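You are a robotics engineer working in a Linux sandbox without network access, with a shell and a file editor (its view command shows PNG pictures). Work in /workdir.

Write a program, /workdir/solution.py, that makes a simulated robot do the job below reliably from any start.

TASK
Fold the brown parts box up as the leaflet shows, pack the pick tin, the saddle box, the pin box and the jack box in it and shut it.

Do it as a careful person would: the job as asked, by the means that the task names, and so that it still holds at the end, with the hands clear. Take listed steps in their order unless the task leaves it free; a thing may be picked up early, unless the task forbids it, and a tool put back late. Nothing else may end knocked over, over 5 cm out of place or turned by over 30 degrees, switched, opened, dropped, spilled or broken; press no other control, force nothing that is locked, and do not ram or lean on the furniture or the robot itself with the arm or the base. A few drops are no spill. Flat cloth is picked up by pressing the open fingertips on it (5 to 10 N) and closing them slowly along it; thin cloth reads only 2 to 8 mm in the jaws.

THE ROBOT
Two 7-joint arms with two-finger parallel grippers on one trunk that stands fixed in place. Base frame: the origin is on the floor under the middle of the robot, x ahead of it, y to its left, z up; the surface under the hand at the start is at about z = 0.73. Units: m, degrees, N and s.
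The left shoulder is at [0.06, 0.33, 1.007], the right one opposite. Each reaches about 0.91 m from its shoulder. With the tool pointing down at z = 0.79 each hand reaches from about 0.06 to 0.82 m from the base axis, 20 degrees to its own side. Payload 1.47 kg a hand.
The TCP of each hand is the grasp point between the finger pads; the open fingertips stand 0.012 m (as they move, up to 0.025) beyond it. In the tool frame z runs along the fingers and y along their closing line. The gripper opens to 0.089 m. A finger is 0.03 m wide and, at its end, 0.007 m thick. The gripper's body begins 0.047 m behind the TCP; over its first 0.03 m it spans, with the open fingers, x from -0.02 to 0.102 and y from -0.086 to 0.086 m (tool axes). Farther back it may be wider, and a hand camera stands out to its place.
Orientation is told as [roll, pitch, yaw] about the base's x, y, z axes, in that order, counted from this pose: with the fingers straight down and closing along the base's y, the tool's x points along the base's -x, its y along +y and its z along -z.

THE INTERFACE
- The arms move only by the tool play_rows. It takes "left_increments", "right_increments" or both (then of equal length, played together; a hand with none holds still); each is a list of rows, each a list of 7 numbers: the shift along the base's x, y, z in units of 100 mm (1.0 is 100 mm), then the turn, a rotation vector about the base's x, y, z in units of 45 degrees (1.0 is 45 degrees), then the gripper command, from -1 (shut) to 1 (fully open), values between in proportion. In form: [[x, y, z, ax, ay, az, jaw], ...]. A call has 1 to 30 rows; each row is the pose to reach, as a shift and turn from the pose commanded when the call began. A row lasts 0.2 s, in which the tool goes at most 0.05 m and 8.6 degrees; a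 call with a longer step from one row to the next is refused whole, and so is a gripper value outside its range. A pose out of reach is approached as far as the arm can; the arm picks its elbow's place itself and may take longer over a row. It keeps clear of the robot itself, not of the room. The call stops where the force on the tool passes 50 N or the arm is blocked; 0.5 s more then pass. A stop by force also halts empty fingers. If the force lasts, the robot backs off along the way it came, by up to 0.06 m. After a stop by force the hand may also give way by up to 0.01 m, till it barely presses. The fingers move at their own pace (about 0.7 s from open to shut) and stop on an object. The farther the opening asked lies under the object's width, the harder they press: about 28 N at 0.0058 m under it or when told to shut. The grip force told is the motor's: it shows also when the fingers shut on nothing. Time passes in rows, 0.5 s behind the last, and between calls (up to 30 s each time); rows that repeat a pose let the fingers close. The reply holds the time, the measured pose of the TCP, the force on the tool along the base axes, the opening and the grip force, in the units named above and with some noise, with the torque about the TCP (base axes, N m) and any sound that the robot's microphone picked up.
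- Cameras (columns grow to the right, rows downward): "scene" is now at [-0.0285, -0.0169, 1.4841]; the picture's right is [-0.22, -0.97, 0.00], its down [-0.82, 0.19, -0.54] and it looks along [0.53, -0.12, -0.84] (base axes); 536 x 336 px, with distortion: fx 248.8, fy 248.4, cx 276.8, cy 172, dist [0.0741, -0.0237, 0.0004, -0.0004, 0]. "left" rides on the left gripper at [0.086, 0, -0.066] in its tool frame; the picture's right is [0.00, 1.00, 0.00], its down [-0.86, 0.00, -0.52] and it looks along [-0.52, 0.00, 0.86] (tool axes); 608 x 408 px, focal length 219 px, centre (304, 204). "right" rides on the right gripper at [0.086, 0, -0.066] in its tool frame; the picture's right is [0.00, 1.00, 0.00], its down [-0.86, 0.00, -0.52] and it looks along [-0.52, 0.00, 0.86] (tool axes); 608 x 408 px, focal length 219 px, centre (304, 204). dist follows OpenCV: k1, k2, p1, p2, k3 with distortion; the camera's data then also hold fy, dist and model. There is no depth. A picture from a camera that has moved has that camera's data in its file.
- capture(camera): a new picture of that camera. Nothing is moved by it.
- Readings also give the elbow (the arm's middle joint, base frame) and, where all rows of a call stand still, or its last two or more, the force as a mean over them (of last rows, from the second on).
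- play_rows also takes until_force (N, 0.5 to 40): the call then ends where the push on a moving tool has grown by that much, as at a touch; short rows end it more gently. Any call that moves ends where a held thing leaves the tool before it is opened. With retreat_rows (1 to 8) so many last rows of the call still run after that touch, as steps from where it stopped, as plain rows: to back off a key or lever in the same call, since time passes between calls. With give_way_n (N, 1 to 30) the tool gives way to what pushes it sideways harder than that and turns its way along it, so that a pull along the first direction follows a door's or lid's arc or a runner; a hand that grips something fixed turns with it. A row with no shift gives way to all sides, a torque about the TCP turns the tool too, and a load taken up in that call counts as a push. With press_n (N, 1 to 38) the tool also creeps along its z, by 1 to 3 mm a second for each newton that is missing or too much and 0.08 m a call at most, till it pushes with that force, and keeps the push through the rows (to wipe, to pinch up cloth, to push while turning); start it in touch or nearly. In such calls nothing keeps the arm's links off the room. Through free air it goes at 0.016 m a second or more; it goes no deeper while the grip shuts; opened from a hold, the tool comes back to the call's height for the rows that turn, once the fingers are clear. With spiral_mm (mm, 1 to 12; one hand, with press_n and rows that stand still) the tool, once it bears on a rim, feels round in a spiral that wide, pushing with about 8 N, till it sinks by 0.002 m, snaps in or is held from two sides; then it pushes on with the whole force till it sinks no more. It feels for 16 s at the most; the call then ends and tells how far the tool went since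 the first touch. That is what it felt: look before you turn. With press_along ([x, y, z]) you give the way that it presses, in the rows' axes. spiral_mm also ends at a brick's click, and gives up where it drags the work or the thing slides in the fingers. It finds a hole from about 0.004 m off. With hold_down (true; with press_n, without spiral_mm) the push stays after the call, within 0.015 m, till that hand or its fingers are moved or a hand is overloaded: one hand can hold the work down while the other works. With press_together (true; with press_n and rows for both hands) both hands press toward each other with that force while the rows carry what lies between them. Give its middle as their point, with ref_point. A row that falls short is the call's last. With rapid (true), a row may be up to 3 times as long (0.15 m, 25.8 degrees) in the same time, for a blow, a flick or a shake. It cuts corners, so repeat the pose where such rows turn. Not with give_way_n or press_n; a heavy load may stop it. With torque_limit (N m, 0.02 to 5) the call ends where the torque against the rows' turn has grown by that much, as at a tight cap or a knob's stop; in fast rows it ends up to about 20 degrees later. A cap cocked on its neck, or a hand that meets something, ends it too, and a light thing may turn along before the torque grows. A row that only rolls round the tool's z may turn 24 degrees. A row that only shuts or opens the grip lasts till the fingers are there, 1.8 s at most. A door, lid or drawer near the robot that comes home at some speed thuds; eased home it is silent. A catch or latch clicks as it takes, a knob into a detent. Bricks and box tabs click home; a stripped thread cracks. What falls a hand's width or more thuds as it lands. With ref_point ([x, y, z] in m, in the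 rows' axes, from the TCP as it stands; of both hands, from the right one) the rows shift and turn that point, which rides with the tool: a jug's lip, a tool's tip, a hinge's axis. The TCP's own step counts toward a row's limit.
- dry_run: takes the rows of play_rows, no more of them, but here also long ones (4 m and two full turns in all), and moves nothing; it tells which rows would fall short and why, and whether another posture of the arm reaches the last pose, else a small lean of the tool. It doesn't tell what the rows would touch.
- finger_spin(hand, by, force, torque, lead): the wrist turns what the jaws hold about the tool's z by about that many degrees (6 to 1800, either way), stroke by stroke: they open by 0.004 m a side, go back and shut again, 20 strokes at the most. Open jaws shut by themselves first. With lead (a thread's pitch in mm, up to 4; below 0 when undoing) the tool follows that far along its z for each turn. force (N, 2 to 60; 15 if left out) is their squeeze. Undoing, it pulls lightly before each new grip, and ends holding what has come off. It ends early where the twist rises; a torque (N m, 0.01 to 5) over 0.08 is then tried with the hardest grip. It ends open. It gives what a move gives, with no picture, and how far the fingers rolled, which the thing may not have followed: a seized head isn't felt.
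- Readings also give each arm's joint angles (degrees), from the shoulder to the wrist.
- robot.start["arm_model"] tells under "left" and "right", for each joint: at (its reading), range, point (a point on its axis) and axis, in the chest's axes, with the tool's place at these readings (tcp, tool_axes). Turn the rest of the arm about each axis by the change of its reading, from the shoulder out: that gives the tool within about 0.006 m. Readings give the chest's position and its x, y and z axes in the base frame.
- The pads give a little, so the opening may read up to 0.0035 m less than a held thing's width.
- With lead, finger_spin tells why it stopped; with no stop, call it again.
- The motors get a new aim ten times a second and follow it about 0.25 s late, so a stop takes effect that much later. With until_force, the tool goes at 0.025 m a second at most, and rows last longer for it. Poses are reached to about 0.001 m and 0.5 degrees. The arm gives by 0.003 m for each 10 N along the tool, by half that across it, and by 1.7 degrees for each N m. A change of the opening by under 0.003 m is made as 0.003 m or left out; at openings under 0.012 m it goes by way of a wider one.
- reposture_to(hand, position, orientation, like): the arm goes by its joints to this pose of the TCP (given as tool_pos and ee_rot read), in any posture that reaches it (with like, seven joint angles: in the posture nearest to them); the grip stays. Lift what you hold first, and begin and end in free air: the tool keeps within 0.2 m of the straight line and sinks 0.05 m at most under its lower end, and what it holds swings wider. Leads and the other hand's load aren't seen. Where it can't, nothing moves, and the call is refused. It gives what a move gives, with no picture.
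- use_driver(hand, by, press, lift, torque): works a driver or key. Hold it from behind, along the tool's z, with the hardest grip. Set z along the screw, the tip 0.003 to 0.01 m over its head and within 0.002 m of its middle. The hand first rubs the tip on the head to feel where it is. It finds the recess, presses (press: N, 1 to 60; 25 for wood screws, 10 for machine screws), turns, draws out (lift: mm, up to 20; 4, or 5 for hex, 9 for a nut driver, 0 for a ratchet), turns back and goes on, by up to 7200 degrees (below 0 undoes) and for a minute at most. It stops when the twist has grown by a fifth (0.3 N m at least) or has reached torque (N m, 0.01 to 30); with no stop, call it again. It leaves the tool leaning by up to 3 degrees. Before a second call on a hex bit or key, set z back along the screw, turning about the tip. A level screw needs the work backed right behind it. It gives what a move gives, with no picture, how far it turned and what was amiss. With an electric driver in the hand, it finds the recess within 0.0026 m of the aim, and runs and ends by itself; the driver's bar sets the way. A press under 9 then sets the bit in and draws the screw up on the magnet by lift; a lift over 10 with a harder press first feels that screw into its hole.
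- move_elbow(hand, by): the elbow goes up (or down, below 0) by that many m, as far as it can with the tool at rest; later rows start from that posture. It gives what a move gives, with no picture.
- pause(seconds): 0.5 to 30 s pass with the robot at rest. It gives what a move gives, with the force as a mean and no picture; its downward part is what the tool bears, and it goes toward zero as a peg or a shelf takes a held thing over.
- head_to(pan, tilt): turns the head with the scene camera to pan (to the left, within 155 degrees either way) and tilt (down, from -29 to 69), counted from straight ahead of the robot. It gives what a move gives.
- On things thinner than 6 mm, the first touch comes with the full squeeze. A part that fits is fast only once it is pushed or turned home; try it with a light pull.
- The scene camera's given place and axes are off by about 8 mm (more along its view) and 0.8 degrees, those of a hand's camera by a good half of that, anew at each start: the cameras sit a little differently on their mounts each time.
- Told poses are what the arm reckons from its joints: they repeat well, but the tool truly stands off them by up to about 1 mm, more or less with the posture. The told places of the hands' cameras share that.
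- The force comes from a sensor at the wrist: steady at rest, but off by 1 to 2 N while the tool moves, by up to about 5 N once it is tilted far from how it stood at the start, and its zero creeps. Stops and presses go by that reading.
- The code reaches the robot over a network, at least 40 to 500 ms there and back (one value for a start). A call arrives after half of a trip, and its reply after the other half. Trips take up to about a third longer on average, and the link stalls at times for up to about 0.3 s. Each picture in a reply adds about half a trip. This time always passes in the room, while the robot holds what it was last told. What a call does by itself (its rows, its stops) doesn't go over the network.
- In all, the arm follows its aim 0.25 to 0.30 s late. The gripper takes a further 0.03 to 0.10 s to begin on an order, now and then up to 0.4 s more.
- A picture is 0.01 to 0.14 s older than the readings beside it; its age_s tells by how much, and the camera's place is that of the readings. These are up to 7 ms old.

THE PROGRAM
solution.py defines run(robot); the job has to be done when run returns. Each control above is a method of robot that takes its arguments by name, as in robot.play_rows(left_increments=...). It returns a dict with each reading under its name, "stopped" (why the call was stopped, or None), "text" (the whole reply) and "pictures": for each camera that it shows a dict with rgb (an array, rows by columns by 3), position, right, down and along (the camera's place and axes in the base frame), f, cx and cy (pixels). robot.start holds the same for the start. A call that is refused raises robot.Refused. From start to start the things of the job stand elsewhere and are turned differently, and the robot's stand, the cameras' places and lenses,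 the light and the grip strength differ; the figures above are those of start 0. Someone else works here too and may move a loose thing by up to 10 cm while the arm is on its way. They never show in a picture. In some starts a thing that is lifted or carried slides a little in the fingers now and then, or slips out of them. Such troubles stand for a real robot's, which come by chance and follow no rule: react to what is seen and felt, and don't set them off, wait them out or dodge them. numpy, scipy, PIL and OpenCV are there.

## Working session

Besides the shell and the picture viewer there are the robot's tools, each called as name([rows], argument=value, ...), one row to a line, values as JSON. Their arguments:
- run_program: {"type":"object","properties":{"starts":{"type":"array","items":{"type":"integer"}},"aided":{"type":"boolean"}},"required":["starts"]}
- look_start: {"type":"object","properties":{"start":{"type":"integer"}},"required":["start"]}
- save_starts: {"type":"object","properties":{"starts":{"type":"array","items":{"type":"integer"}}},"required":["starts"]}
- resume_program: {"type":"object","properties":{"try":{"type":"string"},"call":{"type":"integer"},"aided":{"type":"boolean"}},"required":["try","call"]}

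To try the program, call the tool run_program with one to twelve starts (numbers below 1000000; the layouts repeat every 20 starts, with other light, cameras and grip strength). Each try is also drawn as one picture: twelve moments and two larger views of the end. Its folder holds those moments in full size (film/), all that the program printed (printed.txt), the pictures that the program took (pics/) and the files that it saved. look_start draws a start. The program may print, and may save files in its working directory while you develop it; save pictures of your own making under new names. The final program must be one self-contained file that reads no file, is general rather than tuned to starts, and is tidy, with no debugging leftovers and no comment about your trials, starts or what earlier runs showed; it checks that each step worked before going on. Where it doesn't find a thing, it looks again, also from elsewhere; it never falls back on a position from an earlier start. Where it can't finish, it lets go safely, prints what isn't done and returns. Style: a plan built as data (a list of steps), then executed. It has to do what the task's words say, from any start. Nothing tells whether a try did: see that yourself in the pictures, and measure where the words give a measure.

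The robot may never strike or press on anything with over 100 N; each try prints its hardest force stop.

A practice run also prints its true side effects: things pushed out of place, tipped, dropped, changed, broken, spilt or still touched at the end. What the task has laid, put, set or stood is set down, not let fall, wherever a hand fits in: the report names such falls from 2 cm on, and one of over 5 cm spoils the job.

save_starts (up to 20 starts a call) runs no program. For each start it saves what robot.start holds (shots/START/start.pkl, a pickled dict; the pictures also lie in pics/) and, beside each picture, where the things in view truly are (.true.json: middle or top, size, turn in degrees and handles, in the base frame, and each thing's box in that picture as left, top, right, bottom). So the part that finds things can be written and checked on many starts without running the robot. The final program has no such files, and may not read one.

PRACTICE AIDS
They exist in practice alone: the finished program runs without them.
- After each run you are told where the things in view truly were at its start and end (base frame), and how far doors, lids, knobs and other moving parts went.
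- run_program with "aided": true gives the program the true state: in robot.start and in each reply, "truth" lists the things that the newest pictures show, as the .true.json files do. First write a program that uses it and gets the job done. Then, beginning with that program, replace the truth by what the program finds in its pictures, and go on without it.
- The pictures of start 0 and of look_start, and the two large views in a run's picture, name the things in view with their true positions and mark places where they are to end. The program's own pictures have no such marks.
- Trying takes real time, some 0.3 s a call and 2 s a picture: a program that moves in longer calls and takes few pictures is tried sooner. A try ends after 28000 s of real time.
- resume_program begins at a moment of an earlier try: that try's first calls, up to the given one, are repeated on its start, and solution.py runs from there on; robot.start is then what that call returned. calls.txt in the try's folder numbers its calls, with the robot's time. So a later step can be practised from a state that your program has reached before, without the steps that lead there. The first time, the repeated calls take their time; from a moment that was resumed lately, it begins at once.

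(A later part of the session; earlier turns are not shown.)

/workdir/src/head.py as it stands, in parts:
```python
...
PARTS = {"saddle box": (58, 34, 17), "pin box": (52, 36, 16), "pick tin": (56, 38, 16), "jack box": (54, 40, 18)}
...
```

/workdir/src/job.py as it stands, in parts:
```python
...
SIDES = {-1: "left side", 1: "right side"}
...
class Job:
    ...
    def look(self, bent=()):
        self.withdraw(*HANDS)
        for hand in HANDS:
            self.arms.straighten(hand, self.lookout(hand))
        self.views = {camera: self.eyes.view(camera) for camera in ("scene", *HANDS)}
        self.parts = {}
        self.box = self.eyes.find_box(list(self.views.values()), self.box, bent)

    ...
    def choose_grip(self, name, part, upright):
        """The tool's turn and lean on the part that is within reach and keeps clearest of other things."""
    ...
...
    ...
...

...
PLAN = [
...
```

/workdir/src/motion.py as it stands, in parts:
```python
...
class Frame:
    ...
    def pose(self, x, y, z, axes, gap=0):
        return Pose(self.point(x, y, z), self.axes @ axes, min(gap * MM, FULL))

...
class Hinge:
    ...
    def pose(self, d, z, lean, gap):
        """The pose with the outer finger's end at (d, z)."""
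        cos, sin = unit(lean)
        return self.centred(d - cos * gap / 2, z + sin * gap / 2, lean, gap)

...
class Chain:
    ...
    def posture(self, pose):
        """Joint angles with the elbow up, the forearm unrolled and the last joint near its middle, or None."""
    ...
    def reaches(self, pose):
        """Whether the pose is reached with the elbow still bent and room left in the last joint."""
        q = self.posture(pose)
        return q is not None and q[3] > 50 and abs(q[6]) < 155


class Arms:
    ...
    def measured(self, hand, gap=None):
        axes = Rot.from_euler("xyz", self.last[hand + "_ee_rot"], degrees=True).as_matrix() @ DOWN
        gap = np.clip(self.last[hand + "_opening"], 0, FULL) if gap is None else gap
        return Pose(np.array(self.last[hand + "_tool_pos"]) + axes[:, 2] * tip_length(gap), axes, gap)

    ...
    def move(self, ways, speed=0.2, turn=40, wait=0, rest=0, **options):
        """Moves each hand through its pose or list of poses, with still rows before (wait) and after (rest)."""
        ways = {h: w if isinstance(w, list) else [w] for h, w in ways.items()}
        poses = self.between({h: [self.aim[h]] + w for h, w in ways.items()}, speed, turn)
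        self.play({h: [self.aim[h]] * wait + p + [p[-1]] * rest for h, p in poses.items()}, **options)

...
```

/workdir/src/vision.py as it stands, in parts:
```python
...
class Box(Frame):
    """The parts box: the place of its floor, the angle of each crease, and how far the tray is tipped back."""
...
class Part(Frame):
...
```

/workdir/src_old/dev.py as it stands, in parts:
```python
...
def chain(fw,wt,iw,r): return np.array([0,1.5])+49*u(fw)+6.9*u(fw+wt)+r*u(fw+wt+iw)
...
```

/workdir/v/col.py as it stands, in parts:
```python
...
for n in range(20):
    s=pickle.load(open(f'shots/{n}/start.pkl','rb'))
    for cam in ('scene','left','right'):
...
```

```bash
            raise Trouble(f"the {name} does not lie still")
        arms.move({RIGHT: [self.grip_pose(part, *grip, 14).backed(26), self.grip_pose(part, *grip, 14)]}, speed=0.08)
        arms.move({RIGHT: self.grip_pose(part, *grip, -8)}, rest=1)
        self.carried = name, part.size[0 if grip[0] % 180 else 1]
        self.check_grip()
        return part, grip

    def check_grip(self):
        name, width = self.carried
        if not -5 < self.arms.opening(RIGHT) - width < 3:
            raise Trouble(f"the {name} is not in the fingers")

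    def put_down(self, pose, slack):
        """Lowers the carried part to the pose, which is on its support, and opens the fingers."""
        arms = self.arms
        self.check_grip()
        before = arms.force(RIGHT)[2]
        arms.move({RIGHT: [pose.shifted(0.015 * UP), pose.shifted(0.008 * UP)]}, speed=0.1, carrying=True)
        arms.move({RIGHT: pose.shifted(-0.0005 * UP)}, speed=0.04, carrying=True)
        self.check_grip()
        if arms.force(RIGHT)[2] - before > 15:
            raise Trouble(f"the {self.carried[0]} has met something on its way down")
        pose, self.carried = pose.opened(self.carried[1] + slack), None
        arms.move({RIGHT: pose}, rest=1)
        arms.move({RIGHT: pose.backed(60)}, speed=0.12)

    def free_spot(self, name):
        """The place on the right of the mat, out of the folding's way, that is nearest to hand."""
        others = [p for p in map(self.part, PARTS) if p and p is not self.part(name)]
        first = max(0.3, self.mat.near + 0.08)
        spots = [Frame(x, y, 0) for x in np.arange(first, first + 0.3, 0.01) for y in np.arange(ASIDE - 0.025, -0.6, -0.01)]
        spots = [s for s in spots if self.mat.room(s.origin) > 0.09 and all(s.distance(p) > 88 for p in others)]
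        if not spots:
            raise Trouble(f"there is no free place for the {name}")
        return min(spots, key=lambda s: s.origin[0] - 1.2 * s.origin[1])

    def set_aside(self, name):
        spot = self.free_spot(name)
        part, grip = self.pick_up(name, upright=False)
        pose = self.grip_pose(Part(*spot.origin[:2], -90 - grip[0], part.size), *grip, -8)
        above = pose.shifted(0.024 * UP)
        self.arms.go({RIGHT: above}, (above.tip[2] - TABLE) / MM, carrying=True)
        self.put_down(pose, 14)

    def is_aside(self, name):
        part = self.part(name)
        return part is not None and part.origin[1] < ASIDE and part.origin[0] < 0.62 and self.mat.room(part.origin) > 0.085

    def pack(self, name):
        """Carries the part low to the front wall, over it, and down to its place."""
        part, _ = self.pick_up(name, upright=True)
        (x, y), gap, arms, box = SLOTS[name], part.size[0] - 8, self.arms, self.box
        arms.go({RIGHT: box.pose(x, -120, 29, tool(90), gap)}, 29, carrying=True)
        self.check_grip()
        if self.eyes.moved(self.views[LEFT], self.eyes.view(LEFT), box):
            raise Trouble("the box has been moved")
        arms.move({RIGHT: [box.pose(x, -112, 61, tool(90), gap), box.pose(x, y, 61, tool(90), gap)]}, speed=0.15, carrying=True)
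        self.put_down(box.pose(x, y, 7.5, tool(90), gap), 6)

    def is_packed(self, name):
        part = self.part(name)
        return part is not None and bool(np.all(np.abs(self.box.local(part.origin)[:2] - (0, 2)) < (60, 46)))

    # ------------------------------------------------------------ ways to handle card

    def hold(self, hand, x, y, toward, lean=18, height=100):
        """Presses the card on the table with shut fingers, and keeps that push while the other hand works."""
        arms = self.arms
        touch = self.box.pose(x, y, 3 + 15 * unit(lean)[1], tool(toward + 180, lean, toward))
        self.approach({hand: touch.shifted(0.012 * UP)}, height)
        free = arms.force(hand)
        arms.move({hand: [touch, touch.shifted(-0.014 * UP)]}, speed=0.03, rest=2)
        arms.move({hand: arms.aim[hand].shifted((arms.force(hand) - free) * (1, 1, 0) / 1600)}, rest=1)
        arms.play({hand: [arms.aim[hand]] * 3}, press_n=28, press_along=[0, 0, -1], hold_down=True)

    def pry(self, hinge, width, path, push):
        """Sets a fingertip on the table against a panel's edge and lifts the edge by friction, which leaves it ajar."""
        arms, hand = self.arms, hinge.hand
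        arms.go({hand: hinge.pose(width + 6, 20, 3, 50)}, 80)
        arms.move({hand: [hinge.pose(width + 6, z, 3, 50) for z in (8, -2)]}, speed=0.04)
        floor = hinge.outer_finger(arms.measured(hand))[1]
        arms.move({hand: hinge.pose(width + 4, floor, 3, 50)})
        arms.move({hand: [hinge.pose(width + 4 + d, floor + z, lean, 50) for d, z, lean in path]},
                  speed=0.02, wait=8, press_n=push, press_along=(-hinge.out).tolist())

    def lift(self, hinge, width, angle, push=12):
        """Gets the outer finger under a panel that stands at this angle, and raises it to 60 degrees."""
        arms, hand = self.arms, hinge.hand
        if angle < 10:
            self.pry(hinge, width, [(*(width * (unit(a) - (1, 0))), 3 + 0.7 * a) for a in (12, 24, 36, 48)], push)
            arms.move({hand: [hinge.under(40, width - 2, 38, 50), hinge.under(30, width + 12, 38, 40)]}, speed=0.05)
        else:
            arms.go({hand: hinge.under(40, width + 22, 38, 30)}, 80)
        if angle < 28:
            arms.move({hand: hinge.pose(width + 7, 5.4, 38, 30)}, speed=0.06)
            arms.move({hand: [hinge.pose(width - 12, 5.4, 38, 30), hinge.under(25, width - 13, 38, 28)]}, speed=0.04)
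        arms.move({hand: [hinge.under(40, width - 16, 38), hinge.under(60, 0.55 * width, 28)]}, speed=0.04)

    def pinch(self, hand, pose, thickness=3):
        self.arms.move({hand: pose}, rest=1)
        if not thickness - 1.8 < self.arms.opening(hand) < thickness + 4:
            raise Trouble("the card is not between the fingers")

    def grab(self, hand, pose, height, thickness=3):
        self.approach({hand: pose.opened(36).backed(50)}, height)
        self.arms.move({hand: pose.opened(36)}, speed=0.08)
        self.pinch(hand, pose, thickness)

    def release(self, hand):
        pose = self.arms.aim[hand].opened(40)
        self.arms.move({hand: [pose, pose.backed(55)]}, speed=0.08)

    def drag(self, hand, goal):
        """Slides and turns the gripped box to the goal, keeping it off the leaflet."""
        box, grip, way = self.box, self.arms.aim[hand], []
        for part in np.linspace(0, 1, 9)[1:]:
            turn, place = part * wrap(goal.yaw - box.yaw), box.origin + part * (goal.origin - box.origin)
            ahead = (box.outline() @ rot("z", box.yaw + turn)[0]).max() * MM
            place[0] = min(place[0], self.mat.far - 0.025 - ahead)
            way.append(grip.swung(box.origin, UP, turn).shifted(place - box.origin))
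        self.arms.move({hand: way}, speed=0.1, turn=30, carrying=True)
        self.box = Box(*place[:2], goal.yaw, box.angles)

    def bring(self, name):
        """Takes the box by its right side wall to a station."""
        box = self.box
        hand = RIGHT if wrap(box.yaw) < -20 else LEFT
        if box.tipped:
            pose = box.pose(86.5, 18.6, 32, tool(90)).swung(box.point(0, 69.1, 1.5), box.axes[:, 0], -box["tray"])
            pose = Pose(pose.tip, box.axes @ tool(90, 18, 90), 0)
        else:
            pose = Hinge(box, (86.5, 0), 0, hand).astride(90, 0)
        self.grab(hand, pose, 180 if box["back wall"] > 20 else 100)
        self.drag(hand, self.station(name))
        self.release(hand)

    # ------------------------------------------------------------ the leaflet's steps

    def side_hinge(self, hand):
        """The side wall that faces this hand's way: its sign along the box's x, and its hinge."""
        side = 1 if SIGN[hand] * self.box.axes[1, 0] > 0 else -1
        return side, Hinge(self.box, (86.5 * side, 0), 90 - 90 * side, hand)

    def raise_side(self):
        """Raises a side wall and, by it, brings the blank to where both hands can work on it."""
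        arms, box = self.arms, self.box
        up = [h for h in HANDS if box[SIDES[self.side_hinge(h)[0]]] > 30]
        if up and self.stands_at("sides"):
            hand = OTHER[up[0]]
        elif up:
            hand = up[0]
        else:
            hand = RIGHT if arms.chain[RIGHT].reaches(self.side_hinge(RIGHT)[1].pose(62, 5, 38, 30)) else LEFT
        side, hinge = self.side_hinge(hand)
        self.hold(OTHER[hand], 0, 0, -90 * SIGN[hand] - box.yaw)
        self.lift(hinge, 49.5, box[SIDES[side]], push=14)
        arms.move({hand: hinge.under(70, 22, 20)}, speed=0.04)
        self.pinch(hand, hinge.astride(70, 0))
        self.withdraw(OTHER[hand])
        arms.move({hand: hinge.astride(90, 0)}, carrying=True)
        if not self.stands_at("sides"):
            self.drag(hand, self.station("sides"))
            hinge = self.side_hinge(hand)[1]
        arms.move({hand: hinge.astride(52, 0)}, turn=30)
        self.release(hand)

    def sides_up(self, count):
        return self.stands_at("sides") and sum(self.box[name] > 30 for name in SIDES.values()) >= count

    def crease_sides(self):
        """Both hands bend the side walls far inward, against each other, so that they spring back to upright."""
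        arms, hinges = self.arms, {h: self.side_hinge(h)[1] for h in HANDS}

        def along(points):
            return {h: [hinge.centred(d, z, 15) for d, z in points] for h, hinge in hinges.items()}

        path = [(35, 26), (12, 34), (-10, 35), (-24, 32), (-29, 28), (-36.5, 18.5)]
        self.approach({h: way[0] for h, way in along([(60, 22)]).items()}, 80)
        arms.move(along(path), speed=0.06)
        arms.pause(7)
        arms.move(along(path[-2:0:-1]), speed=0.025)
        arms.move(along([(40, 32)]), speed=0.06)

    def fold_ears(self, end):
        """Sweeps the two ears at the back (1) or the front (-1) inward, well past square."""
        arms, box, hand = self.arms, self.box, LEFT if end > 0 else RIGHT
        self.hold(OTHER[hand], 0, 4 - 4 * end, -90 * end, lean=22)
        for side in (-1, 1):
            def behind(angle, radius, offset):
                cos, sin = unit(angle)
                return box.pose(side * (87 + offset - 0.95 * radius * sin), end * (76.6 + radius * cos), 16, tool(90 * end + 180, 15, 90 * end))

            if box[EARS[side, end]] < 55:
                way = [behind(a, 44, 13) for a in (-20, 0, 30, 60, 85)] + [behind(a, 36, -13) for a in (100, 120, 138)]
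                arms.go({hand: behind(-48, 45, 13)}, 75)
                arms.move({hand: way}, speed=0.07)
                arms.pause(2)
                arms.move({hand: way[-2:-5:-1]}, speed=0.05)

    def ears_in(self, end):
        return all(self.box[EARS[side, end]] >= 55 for side in (-1, 1))

    def fold_front_wall(self):
        """Lifts the front wall by its far end, and bends it and the wall top over into the box."""
        arms, hinge = self.arms, Hinge(self.box, (0, -69.1), -90, RIGHT)
        bend = sum(self.box[name] for name in ROLL)
        self.hold(LEFT, 0, 18, 90)
        if bend < 7:
            self.pry(hinge, 103, ((-3, 20, 10), (-10, 36, 18), (-22, 49, 27), (-36, 56, 35)), 8)
            arms.move({RIGHT: [hinge.pose(85, 48, 38, 50), hinge.pose(105, 35, 38, 40)]}, speed=0.04)
        else:
            arms.go({RIGHT: hinge.pose(120, 35, 38, 40)})
        if bend < 35:
            arms.move({RIGHT: hinge.pose(112, 5.4, 38, 30)}, speed=0.06)
            way = [hinge.pose(*p) for p in ((85, 8, 38, 30), (72, 24, 42, 26), (58, 40, 42, 24), (38, 55, 30, 24), (16, 62, 14, 24))]
            arms.move({RIGHT: way}, speed=0.05)
            arms.move({RIGHT: [way[-2], hinge.pose(60, 44, 42, 26), hinge.pose(105, 75, 42, 26)]}, speed=0.06)
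        arms.move({RIGHT: [hinge.centred(115, 60, 25), hinge.centred(100, 38, 25)]}, speed=0.1)
        way = [hinge.centred(d, z, 20) for d, z in ((65, 45), (45, 60), (15, 72), (-10, 75), (-30, 65), (-40, 50), (-42, 35), (-38, 27))]
        arms.move({RIGHT: way + [hinge.centred(-33, 21, 15)]}, speed=0.05)
        arms.pause(2)
        arms.move({RIGHT: way[-2:-5:-1] + [hinge.centred(d, z, 20) for d, z in ((-10, 80), (15, 85), (40, 85), (70, 90))]}, speed=0.05)

    def front_wall_up(self):
        return self.locked or self.box["front wall"] + self.box["wall top"] > 75

    def roll_inner_wall(self):
        """One finger stands the front wall up, the other curls the inner wall down and squeezes its tabs home."""
        arms, hinge = self.arms, Hinge(self.box, (0, -69.1), -90, RIGHT)
        self.hold(LEFT, 0, 18, 90)
        arms.go({RIGHT: hinge.pose(66, 60, 50, 80)}, 130)
        arms.move({RIGHT: hinge.pose(32, 28, 50, 80)}, speed=0.06)
        way = [hinge.pose(*p) for p in ((16, 33, 50, 80), (1, 36, 50, 80), (1, 34, 48, 58))]
        way += [hinge.spanning(*p) for p in (((-43, 53), (1, 22)), ((-41, 32), (1, 17)), ((-28, 18), (1, 15)),
                                             ((-16, 15), (1, 15)), ((-9, 15), (1.5, 15)), ((-4, 15), (-3, 15)))]
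        clicks = arms.clicks
        arms.move({RIGHT: way}, speed=0.03, turn=20)
        for lean in (0, 6, -4, 10, -4, 12, -6, 12, -6, 14, -6, 0):
            middle = (arms.measured(RIGHT).tip - hinge.origin) @ hinge.out / MM
            self.locked = arms.clicks >= clicks + 2 or arms.opening(RIGHT) < 10.3
            arms.move({RIGHT: hinge.centred(middle, 15, 0 if self.locked else lean)}, turn=15, rest=2)
            if self.locked:
                break
        self.release(RIGHT)

    def inner_wall_locked(self):
        self.locked = self.locked and self.box["front wall"] > 78
        return self.locked

    def fold_back_wall(self):
        """Rolls the tray over onto its back wall, so that the table creases it, and leaves the lid lying flat."""
        arms, box = self.arms, self.box
        grip, pivot, axis = box.pose(0, -65.6, 10, tool(180)), box.point(0, 69.1, 1.5), -box.axes[:, 0]

        def rolled(tray, hand, push):
            pads = grip.backed(15).swung(pivot, axis, tray).tip
            pads += push * MM * (pivot - pads) / np.linalg.norm(pivot - pads)
            return Pose(pads, grip.swung(pivot, axis, hand).axes, 0).backed(-15)

        self.grab(LEFT, grip, 100, thickness=10)
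        arms.move({LEFT: [rolled(*p) for p in ((15, 17, 0), (30, 35, 0), (45, 53, 0), (60, 70, 3), (75, 83, 6), (90, 90, 6))]},
                  speed=0.08, turn=20, carrying=True)
        arms.pause(4)
        arms.move({LEFT: [rolled(*p) for p in ((80, 83, 3), (65, 68, 0), (50, 50, 0))]}, speed=0.08, turn=20, carrying=True)
        self.drag(LEFT, self.station("flap"))
        self.release(LEFT)

    def square_up(self, hinge, angle):
        """Bends a wing or the flap to square and lets it spring back."""
        self.lift(hinge, 41, angle)
        way = [hinge.under(*p) for p in ((40, 22.5, 38), (60, 22.5, 28), (80, 22.5, 10), (92, 22.5, 0))]
        self.arms.move({hinge.hand: way[2:]}, speed=0.04)
        self.arms.move({hinge.hand: way[-2::-1] + [hinge.under(40, 57, 38)]}, speed=0.06)

    def fold_flap(self):
        """The flap gets only a light crease: its spring against the front wall is what keeps the lid shut."""
        self.hold(RIGHT, -55, 195, 180, lean=25, height=180)
        self.square_up(Hinge(self.box, (40, 246), 90, LEFT), self.box["lid flap"])

    def fold_wing(self, side):
        """Overbends a wing so that it springs back to square; farther each time that it has stayed short."""
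        arms, hand, angle = self.arms, LEFT if side > 0 else RIGHT, self.box[WINGS[side]]
        hinge = Hinge(self.box, (82 * side, 196), 90 - 90 * side, hand)
        self.hold(OTHER[hand], -40 * side, 185, 90 + 90 * side, lean=25)
        if angle < 40:
            self.square_up(hinge, angle)
            arms.move({hand: [hinge.centred(57, 22, 20), hinge.centred(47, 14, 20)]}, speed=0.06)
        else:
            arms.go({hand: hinge.centred(50, 16, 20)}, 80)
        bend = self.wing_bends[side] = min(172, self.wing_bends[side] + 1.5 * (90 - angle)) if angle > 60 and side in self.wing_bends else 157
        way = [hinge.centred(24, 20, 18), hinge.centred(10, 25.4, 15)]
        way += [hinge.centred(25.4 * cos + 4 * sin + 4, 25.4 * sin - 1.5 * cos + 2.5, 15) for cos, sin in map(unit, np.linspace(110, bend, 4))]
        arms.move({hand: way}, speed=0.05)
        arms.pause(4)
        arms.move({hand: way[-2::-1] + [hinge.centred(30, 30, 15)]}, speed=0.025)

    def set_tray_down(self):
        """Turns the box back by a wing and raises the lid until the tray stands on its floor."""
        self.grab(LEFT, self.box.pose(82, 190, 16, tool(90, 15, 90)), 120)
        self.drag(LEFT, self.station("packing"))
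        box, grip = self.box, self.arms.aim[LEFT]
        way = [grip.swung(box.point(0, 69.1, 1.5), box.axes[:, 0], part * box["tray"]) for part in (0.25, 0.5, 0.75, 1)]
        self.arms.move({LEFT: way}, speed=0.08, turn=20, carrying=True)
        self.release(LEFT)

    def shut_lid(self):
        """The left hand swings the lid over and backs the box; the right one steadies it, then tucks the flap in."""
        arms, box = self.arms, self.box
        behind, crease = Hinge(box, (0, 0), 90, LEFT), np.array([69.1, 50.4])

        def pushing(angle, radius, clear=0):
            point = (69.1, 1.5) + 48.9 * unit(min(angle, 90)) + radius * unit(angle)
            return behind.centred(*(point + (1.5 + finger_reach(angle + 90, 45) + clear) * unit(angle - 90)), 45)

        def clamping(angle, depth):
            backstop = np.array([70.5, 45])
            start = crease + (1.5 - depth) * unit(angle - 90) - backstop
            along = start @ unit(angle)
            return behind.spanning(backstop + start + (np.sqrt(along ** 2 - start @ start + 76 ** 2) - along) * unit(angle), backstop)

        def tucking(angle, flap, clear=0):
            y, z = crease + 128 * unit(angle) + 32 * unit(angle + flap) + (1.5 + finger_reach(angle + flap + 90, -45) + clear) * unit(angle + flap - 90)
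            return box.pose(0, y, max(z, 59), tool(180, 45, -90))

        def in_front(y, z, lean=52):
            return box.pose(0, y, z, tool(180, lean, -90))

        start = min(box["back wall"] + box["lid"] - 2, 80)
        self.approach({RIGHT: in_front(-60, 68), LEFT: pushing(start, 135, 45)}, 190)
        arms.move({RIGHT: [in_front(-60, 58), in_front(-60, 51)]}, speed=0.03, rest=2)
        arms.move({LEFT: pushing(start, 100, 8)}, speed=0.1)
        arms.move({LEFT: [pushing(a, np.interp(a, (41, 90, 138), (100, 80, 68))) for a in np.linspace(start + 6, 138, 9)]}, speed=0.08)
        arms.move({LEFT: clamping(138, 0)}, speed=0.04)
        arms.move({RIGHT: [in_front(-61, 62), in_front(-100, 75), in_front(-100, 150, 45), tucking(138, 40, 10)]}, speed=0.1)
        free = arms.force(LEFT)
        for stages in (((138, 50), (139, 65), (140, 80), (142, 95), (145, 112)), ((150, 114), (155, 115)), ((159, 115), (164, 113))):
            arms.move({LEFT: [clamping(a, 1) for a, _ in stages], RIGHT: [tucking(*s) for s in stages]}, speed=0.04)
            if (arms.force(LEFT) - free)[2] > 12:
                raise Trouble("the lid is caught on a wall")
        arms.move({RIGHT: in_front(-100, 70, 45)}, speed=0.04)
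        for angle in (170, 175, 180):
            arms.move({LEFT: clamping(angle, 1.5)}, speed=0.02)
            if (arms.force(LEFT) - free)[2] > 12:
                raise Trouble("the lid is caught on a wall")
        arms.pause(6)
        pose = arms.aim[LEFT]
        arms.move({LEFT: [pose.shifted(box.axes @ by * MM) for by in ((0, 6, 5), (0, 12, 35))]}, speed=0.015)

    def is_shut(self):
        return self.box["back wall"] + self.box["lid"] > 172

    # ------------------------------------------------------------ running the plan

    def let_go(self):
        """Sets down what is carried, frees both hands and draws them back."""
        arms = self.arms
        arms.settle(*HANDS)
        if self.carried and arms.opening(RIGHT) > self.carried[1] - 5:
            pose = arms.aim[RIGHT]
            try:
                arms.move({RIGHT: pose.shifted((TABLE + 0.004 - pose.tip[2]) * UP)}, speed=0.025, until_force=4)
            except Trouble:
                pass
        self.carried = None
        for hand in HANDS:
            pose = arms.aim[hand]
            if pose.tip[2] < TABLE + 0.19:
                if arms.opening(hand) > pose.gap / MM + 1.2:
                    pose = pose.opened(arms.opening(hand) + 16)
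                arms.move({hand: [pose, pose.backed(50)]}, speed=0.06)
        arms.settle(*HANDS)

    def carry_out(self, step):
        """Repeats a step until its test holds on a fresh look; tells whether it came to that."""
        troubled = False
        for attempt in range(step.tries + 1):
            try:
                if troubled:
                    self.let_go()
                if attempt and self.mat:
                    self.look(step.bends)
                troubled = False
                if step.done(self, *step.args):
                    return True
                if attempt < step.tries:
                    step.act(self, *step.args)
            except Trouble as trouble:
                print(f"{step.name}: {trouble}")
                troubled = True
        return False


Step = namedtuple("Step", "name act done args bends tries", defaults=((), (), 4))

PLAN = [
    Step("find the blank", Job.survey, lambda job: job.mat is not None),
    *(Step(f"set the {name} aside", Job.set_aside, Job.is_aside, (name,), tries=5) for name in PARTS),
    Step("raise the first side", Job.raise_side, lambda job: job.sides_up(1), bends=tuple(SIDES.values())),
    Step("raise the second side", Job.raise_side, lambda job: job.sides_up(2), bends=tuple(SIDES.values())),
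    Step("crease the sides", Job.crease_sides, lambda job: min(job.box[name] for name in SIDES.values()) > 78,
         bends=(*SIDES.values(), *EARS.values())),
    Step("turn the front to the right hand", Job.bring, Job.stands_at, ("walls",)),
    Step("fold the back ears in", Job.fold_ears, Job.ears_in, (1,), (EARS[-1, 1], EARS[1, 1])),
    Step("fold the front ears in", Job.fold_ears, Job.ears_in, (-1,), (EARS[-1, -1], EARS[1, -1])),
    Step("fold the front wall up", Job.fold_front_wall, Job.front_wall_up, bends=ROLL),
    Step("roll the inner wall into its slots", Job.roll_inner_wall, Job.inner_wall_locked, bends=ROLL),
    Step("fold the back wall up", Job.fold_back_wall, lambda job: job.box.tipped, bends=("back wall", "tray")),
    Step("bring the flap to the left hand", Job.bring, Job.stands_at, ("flap",)),
    Step("fold the lid's flap", Job.fold_flap, lambda job: job.box["lid flap"] > 30, bends=("lid flap",)),
    Step("turn the wings to the hands", Job.bring, Job.stands_at, ("wings",)),
    *(Step(f"fold the {name}", Job.fold_wing, lambda job, side: job.box[WINGS[side]] > 85, (side,), (name,)) for side, name in WINGS.items()),
    Step("set the tray down", Job.set_tray_down, lambda job: not job.box.tipped, bends=("tray",)),
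    Step("bring the tray to the parts", Job.bring, Job.stands_at, ("packing",)),
    *(Step(f"pack the {name}", Job.pack, Job.is_packed, (name,), tries=5) for name in PARTS),
    Step("shut the lid", Job.shut_lid, Job.is_shut, bends=("back wall", "lid", "lid flap")),
]


def run(robot):
    job = Job(robot)
    for index, step in enumerate(PLAN):
        if not job.carry_out(step):
            try:
                job.let_go()
                job.withdraw(*HANDS)
            except Trouble as trouble:
                print(f"drawing back: {trouble}")
            print("Not done: " + "; ".join(s.name for s in PLAN[index:]))
            return
    print("The box is folded, packed and shut.")
E
cat > src/log.py <<'E'


# ================================================================ development only
import pickle, time
np.set_printoptions(precision=1, suppress=True, linewidth=200)
SH={'left side':'LS','right side':'RS','left front ear':'LFE','right front ear':'RFE','left back ear':'LBE','right back ear':'RBE','front wall':'FW','wall top':'WT','inner wall':'IW','back wall':'BW','lid':'LID','left lid wing':'LW','right lid wing':'RW','lid flap':'FL','tray':'TR'}
LOG=open('log.txt','w'); REC=[]; ST={'n':0,'t':0,'step':'','job':None}
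def log(*a): print(*a,file=LOG,flush=True)
class Logged:
    def __init__(s,robot): s.r=robot; s.start=robot.start; s.Refused=robot.Refused
    def __getattr__(s,n):
        def call(**k):
            r=getattr(s.r,n)(**k); ST['n']+=1; ST['t']=r.get('time_s',ST['t']); ST['reply']=r
            if n!='capture':
                import inspect
                where='/'.join(f'{f.function}' for f in inspect.stack()[1:7][::-1] if f.function not in ('play','move','carry_out','run','_co','carry'))
                log(f"#{ST['n']} {r.get('time_s')} {where} {[a for a in k if 'incr' not in a] or ''} {r.get('stopped') or ''} "+' '.join(f"\n     {h[0]} q={np.round(r[h+'_joint angles']).astype(int).tolist()} p={np.round(np.array(r[h+'_tool_pos'])*1e3,1).tolist()} f={r[h+'_ft_force']} o={r[h+'_opening']*1e3:.1f}" for h in HANDS if h+'_increments' in k or k.get('hand')==h or n=='pause')+' '+str({a:v for a,v in r.items() if not any(w in a for w in ('left_','right_','time_s','chest','head','text','pictures','truth','stopped','joints allow'))} or ''))
            return r
        return call
def things(r):
    t=r.get('truth') or []
    return {x['name'].replace('brown parts box ',''):x for x in (t['things'] if isinstance(t,dict) else t) if x['name'].startswith('brown parts') or x['name'] in PARTS}
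_view=Eyes.view
def view(self,camera):
    v=_view(self,camera); v.truth=things(ST['reply']); v.call=ST['n']; return v
Eyes.view=view
def true_box(views,old):
    T={}
    for v in views: T.update(v.truth)
    if 'brown parts box' not in T: return None
    b=T['brown parts box']; ang=dict(old.angles) if old else {}
    ang.update({k:T[k]['now'] for k in SH if k in T}); ang['tray']=b['tilt']
    flat={'left side':(-86.5,0),'right side':(86.5,0),'back wall':(0,69.1),'front wall':(0,-69.1)}
    lid={'back wall':(0,69.1),'lid':(0,118),'left lid wing':(-82,182),'right lid wing':(82,182),'lid flap':(0,246)}
    P=lid if b['tilt']>10 else {**flat,**lid} if abs(ang.get('back wall',0))+abs(ang.get('lid',0))<3 else flat
    pts=[(v,T[k]['pivot'][:2]) for k,v in P.items() if k in T]+([((0,0),b['centre'][:2])] if b['tilt']<=10 else [])
    a=np.array([p[0] for p in pts])*MM; c=np.array([p[1] for p in pts]); am,cm=a.mean(0),c.mean(0); H=(a-am).T@(c-cm); yaw=b['yaw']
    if len(pts)>2: yaw+=np.clip(wrap(np.degrees(np.arctan2(H[0,1]-H[1,0],H[0,0]+H[1,1]))-yaw),-.5,.5)
    return Box(*(cm-rot('z',yaw)[:2,:2]@am),yaw,ang)
def true_part(views,name):
    for v in views:
        if name in v.truth:
            t=v.truth[name]
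            if t['tilt']>10: log('TILTED',t)
            return Part(*t['centre'][:2],t['yaw'],PARTS[name])
def record(kind,views,**more):
    REC.append(dict(kind=kind,step=ST['step'],calls=[(v.call,v.camera) for v in views],truth=[v.truth for v in views],**more)); pickle.dump(REC,open('rec.pkl','wb'))
def plain(b): return b and (b.origin[0],b.origin[1],b.yaw,dict(b.angles))
SEEN={}
def state(b):
    now={SH[k]:round(v) for k,v in b.angles.items() if k in SH and abs(v-SEEN.get(SH[k],0))>2.5}; SEEN.update(now)
    return f"({b.origin[0]*1e3:.0f},{b.origin[1]*1e3:.0f},{b.yaw:.0f}) "+' '.join(f'{k}={v}' for k,v in now.items())
_co=Job.carry_out
def carry(self,step):
    ST['step']=step.name; ST['job']=self; log(f"== {step.name} (after call {ST['n']})")
    pickle.dump(dict(box=plain(self.box),mat=self.mat and self.mat.__dict__,locked=self.locked,bends=self.wing_bends,call=ST['n'],eyes={k:v for k,v in self.eyes.__dict__.items() if k!='robot'}),open(f'step{PLAN.index(step):02d}.pkl','wb'))
    ok=_co(self,step)
    if step is PLAN[0] and ok: log(f'mat {self.mat.near:.3f} {self.mat.far:.3f}')
    return ok
Job.carry_out=carry
_run=run
def run(robot):
    robot=Logged(robot)
    if RESUME:
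        d=pickle.load(open(f'/workdir/runs/{RESUME[0]}/step{RESUME[1]:02d}.pkl','rb')); job=Job(robot); ST['n']=d['call']
        job.box=Box(*d['box']); job.mat=Mat.__new__(Mat); job.mat.__dict__.update(d['mat']); job.locked=d['locked']; job.wing_bends=d['bends']; job.eyes.__dict__.update(d['eyes']); job.look()
        for step in PLAN[RESUME[1]:STOP]:
            if not job.carry_out(step): print('FAILED',step.name); break
    else:
        if STOP: del PLAN[STOP:]
        _run(robot)
    print('sim',round(ST['t']),'calls',ST['n'])
E
cat > src/aided.py <<'E'
def find_box(self,views,old,bent=()):
    b=true_box(views,old)
    if b is None: raise Trouble('no box in sight')
    record('box',views,old=plain(old),true=plain(b),bent=bent); log('LOOK',ST['step'],'|',state(b)); return b
def find_part(self,views,name,box):
    p=true_part(views,name); record('part',views,name=name,box=plain(box)); return p
def calibrate(self,views,box):
    b=true_box(views,box); record('cal',views,true=plain(b)); return b
def moved(self,before,now,box):
    b=true_box([now],box); m=b is not None and (b.distance(box)>4 or abs(wrap(b.yaw-box.yaw))>2.5); record('moved',[before,now],moved=m,box=plain(box)); return m
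Eyes.find_box,Eyes.find_part,Eyes.calibrate,Eyes.moved=find_box,find_part,calibrate,moved
E
cat > mk.sh <<'E'
#!/bin/bash
# mk.sh aided|log|final [STOP] [RESUME run] [RESUME step]
cd /workdir; cat src/head.py src/motion.py src/vision.py src/job.py > solution.py
if [ "$1" != final ]; then cat src/log.py >> solution.py; echo "STOP=${2:-None}; RESUME=$([ -n "$3" ] && echo "('$3',$4)" || echo None)" >> solution.py; fi
if [ "$1" = aided ]; then cat src/aided.py >> solution.py; fi
if [ "$1" != final ] && [ -f exp.py ]; then cat exp.py >> solution.py; fi
python3 -m py_compile solution.py
E
rm exp.py src/dev.py; ./mk.sh aided; cat runs/056_start0/calls.txt | tail -5; cat runs/056_start0/pics/374_scene.json | head -30
```

```text
369 593.8 s capture
370 604.4 s pause
371 604.5 s capture
372 604.5 s capture
373 604.7 s capture
{"position": [-0.0285, -0.0169, 1.4841], "right": [-0.2245, -0.9745, 0.0], "down": [-0.819, 0.1887, -0.5419], "along": [0.5281, -0.1217, -0.8404], "f": 248.8, "cx": 276.8, "cy": 172.0, "fy": 248.4, "dist": [0.0741, -0.0237, 0.0004, -0.0004, 0], "model": "radial", "age_s": 0.033}
```

```bash
cd /workdir && cat > mock.py <<'E'
import sys,pickle,json,glob,types,numpy as np
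S=types.ModuleType('S'); exec(''.join(open(f'/workdir/src/{n}.py').read() for n in ('head','motion','vision','job')),S.__dict__)
from scipy.spatial.transform import Rotation as Rot
class Mock:
    class Refused(Exception): pass
    def __init__(s,n): s.start=pickle.load(open(f'shots/{n}/start.pkl','rb')); s.r=dict(s.start); s.rows=0; s.worst={}
    def set(s,h,tcp,axes):
        s.r[h+'_tool_pos']=list(tcp); s.r[h+'_ee_rot']=list(Rot.from_matrix(axes@S.DOWN).as_euler('xyz',degrees=True))
    def play_rows(s,**k):
        s.r=dict(s.r)
        for h in S.HANDS:
            rows=k.get(h+'_increments')
            if rows is None: continue
            assert 1<=len(rows)<=30; s.rows+=len(rows); a=np.array([[0]*7]+rows); R=Rot.from_rotvec(a[:,3:6]*45,degrees=True)
            assert np.linalg.norm(np.diff(a[:,:3],axis=0),axis=1).max()<=.5 and np.degrees((R[1:]*R[:-1].inv()).magnitude()).max()<=8.6
            ax=Rot.from_euler('xyz',s.r[h+'_ee_rot'],degrees=True).as_matrix()@S.DOWN
            s.set(h,s.r[h+'_tool_pos']+a[-1,:3]/10,R[-1].as_matrix()@ax); s.r[h+'_opening']=(a[-1,6]+1)/2*S.FULL
            q=s.job.arms.chain[h].posture(s.job.arms.measured.__func__(types.SimpleNamespace(last=s.r),h))
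            if q is None or q[3]<45 or abs(q[6])>150 or abs(q[5])<6 or q[3]>172: s.worst[h]=None if q is None else q.round().astype(int).tolist()
        return s.r
    def pause(s,**k): return s.r
    def head_to(s,**k): return s.r
    def reposture_to(s,hand,position,orientation,like): s.r=dict(s.r); s.r[hand+'_tool_pos']=position; s.r[hand+'_ee_rot']=orientation; s.r[hand+'_joint angles']=like; return s.r
    def capture(s,camera): return s.start
def go(n):
    T={}
    for f in glob.glob(f'shots/{n}/pics/*.true.json'):
        t=json.load(open(f)); T.update({x['name']:x for x in (t['things'] if isinstance(t,dict) else t)})
    b=T['brown parts box']; parts={k:S.Part(*T[k]['centre'][:2],T[k]['yaw'],S.PARTS[k]) for k in S.PARTS}
    m=Mock(n); j=m.job=S.Job(m); E=S.Eyes
    E.find_box=lambda s,v,old,bent=(): old or S.Box(*b['centre'][:2],b['yaw'],{}); E.calibrate=lambda s,v,b:b; E.moved=lambda *a:False
    E.find_part=lambda s,v,name,box: parts[name]
    S.Job.check_grip=lambda s:None; S.Job.pinch=lambda s,h,p,thickness=3: s.arms.move({h:p})
    for st in S.PLAN:
        if st.act is S.Job.bring and st.done(j,*st.args): continue
        if st.act is S.Job.set_aside:
            if st.done(j,*st.args): continue
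            sp=j.free_spot(st.args[0]); g=j.choose_grip(st.args[0],parts[st.args[0]],False)
        if st.act is S.Job.raise_side: h='right' if j.arms.chain['right'].reaches(j.side_hinge('right')[1].pose(62,5,38,30)) else 'left'
        st.act(j,*st.args); A=j.box.angles
        if st is S.PLAN[0]: print(n,'mat',round(j.mat.near,3),round(j.mat.far,3),end=' ')
        if st.act is S.Job.set_aside: parts[st.args[0]]=S.Part(*sp.origin[:2],-90-g[0],S.PARTS[st.args[0]]); print(g[1],sp.origin[:2].round(2),end=' ')
        if 'first side' in st.name: A[S.SIDES[j.side_hinge(h)[0]]]=45; print(h,end=' ')
        if 'second side' in st.name: A.update({k:88 for k in S.SIDES.values()})
        if 'roll' in st.name: A['front wall']=90
        if 'back wall' in st.name: A.update({'tray':42,'back wall':42})
        if 'tray down' in st.name: A['tray']=0
        j.look()
        if m.worst: print('\n     ',st.name,m.worst,end=' '); m.worst={}
    print('rows',m.rows)
for n in sys.argv[1:]:
    try: go(int(n))
    except S.Trouble as t: print('TROUBLE',t)
E
time python3 mock.py 0 10
```

```text
0 mat 0.205 0.525 0 [ 0.39 -0.39] 0 [ 0.49 -0.34] 0 [ 0.58 -0.34] TROUBLE there is no free place for the jack box
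10 mat 0.35 0.735 0 [ 0.43 -0.34] 0 [ 0.52 -0.34] 0 [ 0.43 -0.44] 22 [ 0.61 -0.34] left 
      raise the first side {'left': [16, 9, 13, 155, 22, -4, 67]} rows 2651
real	0m8.027s
user	0m7.817s
sys	0m0.309s
```

```bash
cd /workdir && python3 - <<'E'
s=open('mock.py').read()
s=s.replace("    S.Job.check_grip=","""    near=[.19,.29,.29,.2,.34,.27,.27,.32,.2,.3,.34,.25,.23,.28,.3,.24,.26,.26,.24,.25][n]; far=[.72,.78,.79,.73,.82,.76,.74,.82,.645,.81,.85,.82,.76,.8,.76,.77,.77,.81,.72,.78][n]
    class M:
        def __init__(s,*a): s.near,s.far=near,far
        def room(s,p): return min(far-p[0] if p[1]>-.2 else 1, np.hypot(max(0,near+.28-p[0]),max(0,p[1]+.46)))
    S.Mat=M
    S.Job.check_grip=""")
open('mock.py','w').write(s)
E
time python3 mock.py $(seq 0 19)
```

```text
0 mat 0.19 0.72 0 [ 0.3  -0.34] 
      set the saddle box aside {'right': [-3, -32, -1, 173, -1, 38, -93]} 0 [ 0.3  -0.44] 0 [ 0.38 -0.39] 0 [ 0.46 -0.34] right 
      pack the saddle box {'right': [-4, -13, 0, 175, 0, 18, -4]} rows 2665
1 mat 0.29 0.78 0 [ 0.37 -0.34] 0 [ 0.46 -0.34] 0 [ 0.37 -0.44] 
      set the jack box aside {'right': [15, 56, 1, 66, -1, 57, -154]} right rows 2587
2 mat 0.29 0.79 0 [ 0.37 -0.34] 0 [ 0.37 -0.44] 0 [ 0.45 -0.39] left 
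      raise the first side {'left': [61, 6, -28, 161, 29, -6, 77]} rows 2571
3 mat 0.2 0.73 0 [ 0.3  -0.34] 
      set the saddle box aside {'right': [-3, -32, -1, 173, -1, 39, -93]} 0 [ 0.39 -0.34] 0 [ 0.3  -0.44] 0 [ 0.48 -0.34] right 
      pack the saddle box {'right': [-4, -14, 0, 175, 0, 19, -4]} rows 2658
4 mat 0.34 0.82 32 [ 0.42 -0.34] 12 [ 0.51 -0.34] 0 [ 0.42 -0.44] 32 [ 0.6  -0.34] 
      set the jack box aside {'right': [10, 47, 4, 99, 3, 3, -9]} left rows 2654
5 mat 0.27 0.76 0 [ 0.35 -0.34] 0 [ 0.44 -0.34] 0 [ 0.35 -0.44] 0 [ 0.53 -0.34] right rows 2634
6 mat 0.27 0.74 0 [ 0.35 -0.34] 0 [ 0.44 -0.34] 0 [ 0.35 -0.44] 0 [ 0.53 -0.34] left 
      raise the first side {'left': [29, 6, 9, 155, 66, -1, 25]} rows 2646
7 mat 0.32 0.82 -12 [ 0.4  -0.34] 0 [ 0.49 -0.34] 0 [ 0.4  -0.44] 0 [ 0.58 -0.34] right 
      raise the first side {'right': [-16, 42, 47, 129, -4, -6, 40]} rows 2669
8 mat 0.2 0.645 22 [ 0.3  -0.34] 0 [ 0.39 -0.34] 0 [ 0.3  -0.44] 0 [ 0.48 -0.34] right 
      pack the saddle box {'right': [-4, -14, 0, 175, 0, 18, -4]} rows 2661
9 mat 0.3 0.81 0 [ 0.38 -0.34] 32 [ 0.47 -0.34] 0 [ 0.38 -0.44] 0 [ 0.56 -0.34] right 
      raise the first side {'right': [56, 26, -1, 130, 11, -4, 82]} rows 2624
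10 mat 0.34 0.85 0 [ 0.42 -0.34] 0 [ 0.51 -0.34] 0 [ 0.42 -0.44] 22 [ 0.6  -0.34] left 
      raise the first side {'left': [16, 9, 13, 155, 22, -4, 67]} rows 2646
11 mat 0.25 0.82 0 [ 0.33 -0.34] 0 [ 0.42 -0.34] 32 [ 0.33 -0.44] 
      set the pick tin aside {'right': [-45, 3, 1, 143, 26, 60, -152]} 0 [ 0.51 -0.34] right rows 2650
12 mat 0.23 0.76 0 [ 0.31 -0.34] 
      set the saddle box aside {'right': [-3, -10, -1, 173, 0, 17, -93]} 22 [ 0.4  -0.34] 0 [ 0.31 -0.44] 0 [ 0.49 -0.34] right 
      pack the saddle box {'right': [-4, -12, 1, 173, 0, 18, 86]} rows 2650
13 mat 0.28 0.8 0 [ 0.36 -0.34] 0 [ 0.45 -0.34] 0 [ 0.36 -0.44] 32 [ 0.54 -0.34] right 
      raise the first side {'right': [36, 18, 10, 139, 22, 4, 55]} rows 2646
14 mat 0.3 0.76 0 [ 0.38 -0.34] 0 [ 0.47 -0.34] 0 [ 0.38 -0.44] 0 [ 0.56 -0.34] right rows 2664
15 mat 0.24 0.77 0 [ 0.32 -0.34] 0 [ 0.41 -0.34] 0 [ 0.32 -0.44] 0 [ 0.5  -0.34] 
      set the jack box aside {'right': [16, 49, 1, 80, -1, 51, -153]} right rows 2650
16 mat 0.26 0.77 0 [ 0.34 -0.34] 0 [ 0.43 -0.34] 0 [ 0.34 -0.44] 0 [ 0.52 -0.34] right rows 2615
17 mat 0.26 0.81 0 [ 0.34 -0.34] 0 [ 0.43 -0.34] 0 [ 0.34 -0.44] 0 [ 0.52 -0.34] right rows 2657
18 mat 0.24 0.72 0 [ 0.32 -0.34] 0 [ 0.41 -0.34] 0 [ 0.32 -0.44] 0 [ 0.5  -0.34] right rows 2634
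19 mat 0.25 0.78 0 [ 0.33 -0.34] 0 [ 0.42 -0.34] 0 [ 0.33 -0.44] 0 [ 0.51 -0.34] right rows 2634
real	1m52.942s
user	1m51.034s
sys	0m2.071s
```

```bash
cd /workdir && sed -i 's/first = max(0.3, self.mat.near + 0.08)/first = max(0.35, self.mat.near + 0.07)/; s/key=lambda s: s.origin\[0\] - 1.2 \* s.origin\[1\]/key=lambda s: s.origin[0] - 1.05 * s.origin[1]/' src/job.py && ./mk.sh aided
```

```text
(no output)
```

run_program(starts=[0], aided=true)

```text
start 0: the program ran to its end; ended at 484 s after 276 calls; force stops 0; side effects: none; picture: runs/057_start0/film.png
truly, at the start (base frame, m): brown parts box middle [0.424, 0.0, 0.731], turned -104.0 degrees; pick tin middle [0.458, -0.197, 0.738], turned 12.0 degrees; brown parts box inside top [0.425, -0.001, 0.733], turned -104.0 degrees; saddle box middle [0.362, -0.173, 0.738], turned 10.0 degrees; pin box middle [0.55, -0.21, 0.738], turned -13.0 degrees; jack box middle [0.416, -0.293, 0.739], turned -17.0 degrees; brown parts box left side middle [0.45, 0.108, 0.731], turned to 0.0 degrees (shut 90.0, open 0.0); brown parts box left back ear middle [0.541, 0.085, 0.731], turned to 0.0 degrees (shut 90.0, open 0.0); brown parts box back wall middle [0.515, -0.022, 0.731], turned to -0.0 degrees (shut 90.0, open 0.0); brown parts box left front ear middle [0.358, 0.13, 0.731], turned to -0.0 degrees (shut 90.0, open 0.0); brown parts box front wall middle [0.332, 0.022, 0.731], turned to -0.0 degrees (shut 90.0, open 0.0); brown parts box wall top middle [0.305, 0.029, 0.731], turned to -0.0 degrees (shut 90.0, open 0.0); thumb nut middle [0.508, -0.572, 0.896], turned -90.0 degrees; brown parts box left lid wing middle [0.627, 0.053, 0.731], turned to 0.0 degrees (shut 90.0, open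 0.0); brown parts box lid middle [0.601, -0.044, 0.731], turned to -0.0 degrees (shut 90.0, open 0.0); brown parts box right side middle [0.397, -0.108, 0.731], turned to 0.0 degrees (shut 90.0, open 0.0)
truly, at the end (base frame, m): brown parts box middle [0.441, 0.008, 0.732], turned -2.0 degrees; pick tin middle [0.452, -0.374, 0.738], turned 90.0 degrees; brown parts box inside top [0.441, 0.01, 0.733], turned -2.0 degrees; saddle box middle [0.349, -0.355, 0.738], turned 90.0 degrees; pin box middle [0.349, -0.444, 0.738], turned 0.0 degrees; jack box middle [0.539, -0.344, 0.739], turned 0.0 degrees; brown parts box right front ear middle [0.541, -0.087, 0.754], turned to -29.7 degrees (shut 90.0, open 0.0); brown parts box lid flap middle [0.451, 0.274, 0.731], turned to 0.0 degrees (shut 90.0, open 0.0); brown parts box inner wall middle [0.435, -0.141, 0.732], turned to -0.0 degrees (shut 90.0, open 0.0); brown parts box wall top middle [0.436, -0.114, 0.732], turned to -0.0 degrees (shut 90.0, open 0.0); brown parts box front wall middle [0.437, -0.086, 0.732], turned to 0.0 degrees (shut 90.0, open 0.0); brown parts box right lid wing middle [0.548, 0.189, 0.732], turned to 0.2 degrees (shut 90.0, open 0.0); brown parts box lid middle [0.448, 0.19, 0.732], turned to -0.0 degrees (shut 90.0, open 0.0); brown parts box right side middle [0.53, 0.004, 0.756], turned to 82.6 degrees (shut 90.0, open 0.0); brown parts box left front ear middle [0.335, -0.081, 0.754], turned to -23.7 degrees (shut 90.0, open 0.0); folded teal t-shirt middle [0.533, 0.533, 0.761], turned -89.0 degrees
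truly, parts that move: brown parts box left side turns from 90 (shut) to 0 (open) degrees: 0 at the start, 0 to 152.8 on the way, 82 at the end; brown parts box left back ear turns from 90 (shut) to 0 (open) degrees: 0 at the start, -46.8 to 139.3 on the way, 82 at the end; brown parts box back wall turns from 90 (shut) to 0 (open) degrees: -0 at the start, -0.2 to 0.2 on the way, 0 at the end; brown parts box left front ear turns from 90 (shut) to 0 (open) degrees: -0 at the start, -46.3 to 0.3 on the way, -23.7 at the end; brown parts box front wall turns from 90 (shut) to 0 (open) degrees: -0 at the start, -0 to 0.3 on the way, 0 at the end; brown parts box wall top turns from 90 (shut) to 0 (open) degrees: -0 at the start, -0 to -0 on the way, -0 at the end; brown parts box left lid wing turns from 90 (shut) to 0 (open) degrees: 0 at the start, 0 to 0.4 on the way, 0.3 at the end; brown parts box lid turns from 90 (shut) to 0 (open) degrees: -0 at the start, -0.1 to 0.1 on the way, -0 at the end
set the jack box aside: the jack box is not in the fingers
Not done: fold the back ears in; fold the front ears in; fold the front wall up; roll the inner wall into its slots; fold the back wall up; bring the flap to the left hand; fold the lid's flap; turn the wings to the hands; fold the left lid wing; fold the right lid wing; set the tray down; bring the tray to the parts; pack the saddle box; pack the pin box; pack the pick tin; pack the jack box; shut the lid
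sim 484 calls 276
```

```bash
cd /workdir; grep -E "^(LOOK|mat|TILT)" runs/057_start0/log.txt; grep -n -B12 -A8 "left the tool\|heard" runs/057_start0/log.txt | cut -c1-200 | head -60
```

```text
LOOK find the blank | (424,-0,-104) 
LOOK find the blank | (424,-0,-104) 
mat 0.210 0.720
LOOK set the saddle box aside | (424,-0,-104) 
LOOK set the pin box aside | (424,-0,-104) 
LOOK set the pick tin aside | (424,-0,-104) 
LOOK set the jack box aside | (424,-0,-104) 
LOOK set the jack box aside | (424,-0,-104) 
LOOK raise the first side | (403,26,-90) RS=47
LOOK raise the second side | (403,21,-90) LS=43
LOOK crease the sides | (404,18,-89) LS=70 RS=90 LFE=-10 RFE=-25 RBE=-25 LBE=-10
LOOK crease the sides | (405,23,-89) RS=93 RFE=-30 RBE=-30 LBE=-14
LOOK crease the sides | (406,30,-89) LS=74
LOOK crease the sides | (407,29,-89) LS=91 LFE=-24 LBE=-24
LOOK turn the front to the right hand | (449,20,0) RS=90
LOOK fold the back ears in | (447,17,-1) RS=87
LOOK fold the back ears in | (444,13,-1) 
LOOK fold the back ears in | (441,10,-2) RS=84
LOOK fold the back ears in | (441,8,-2) 
```

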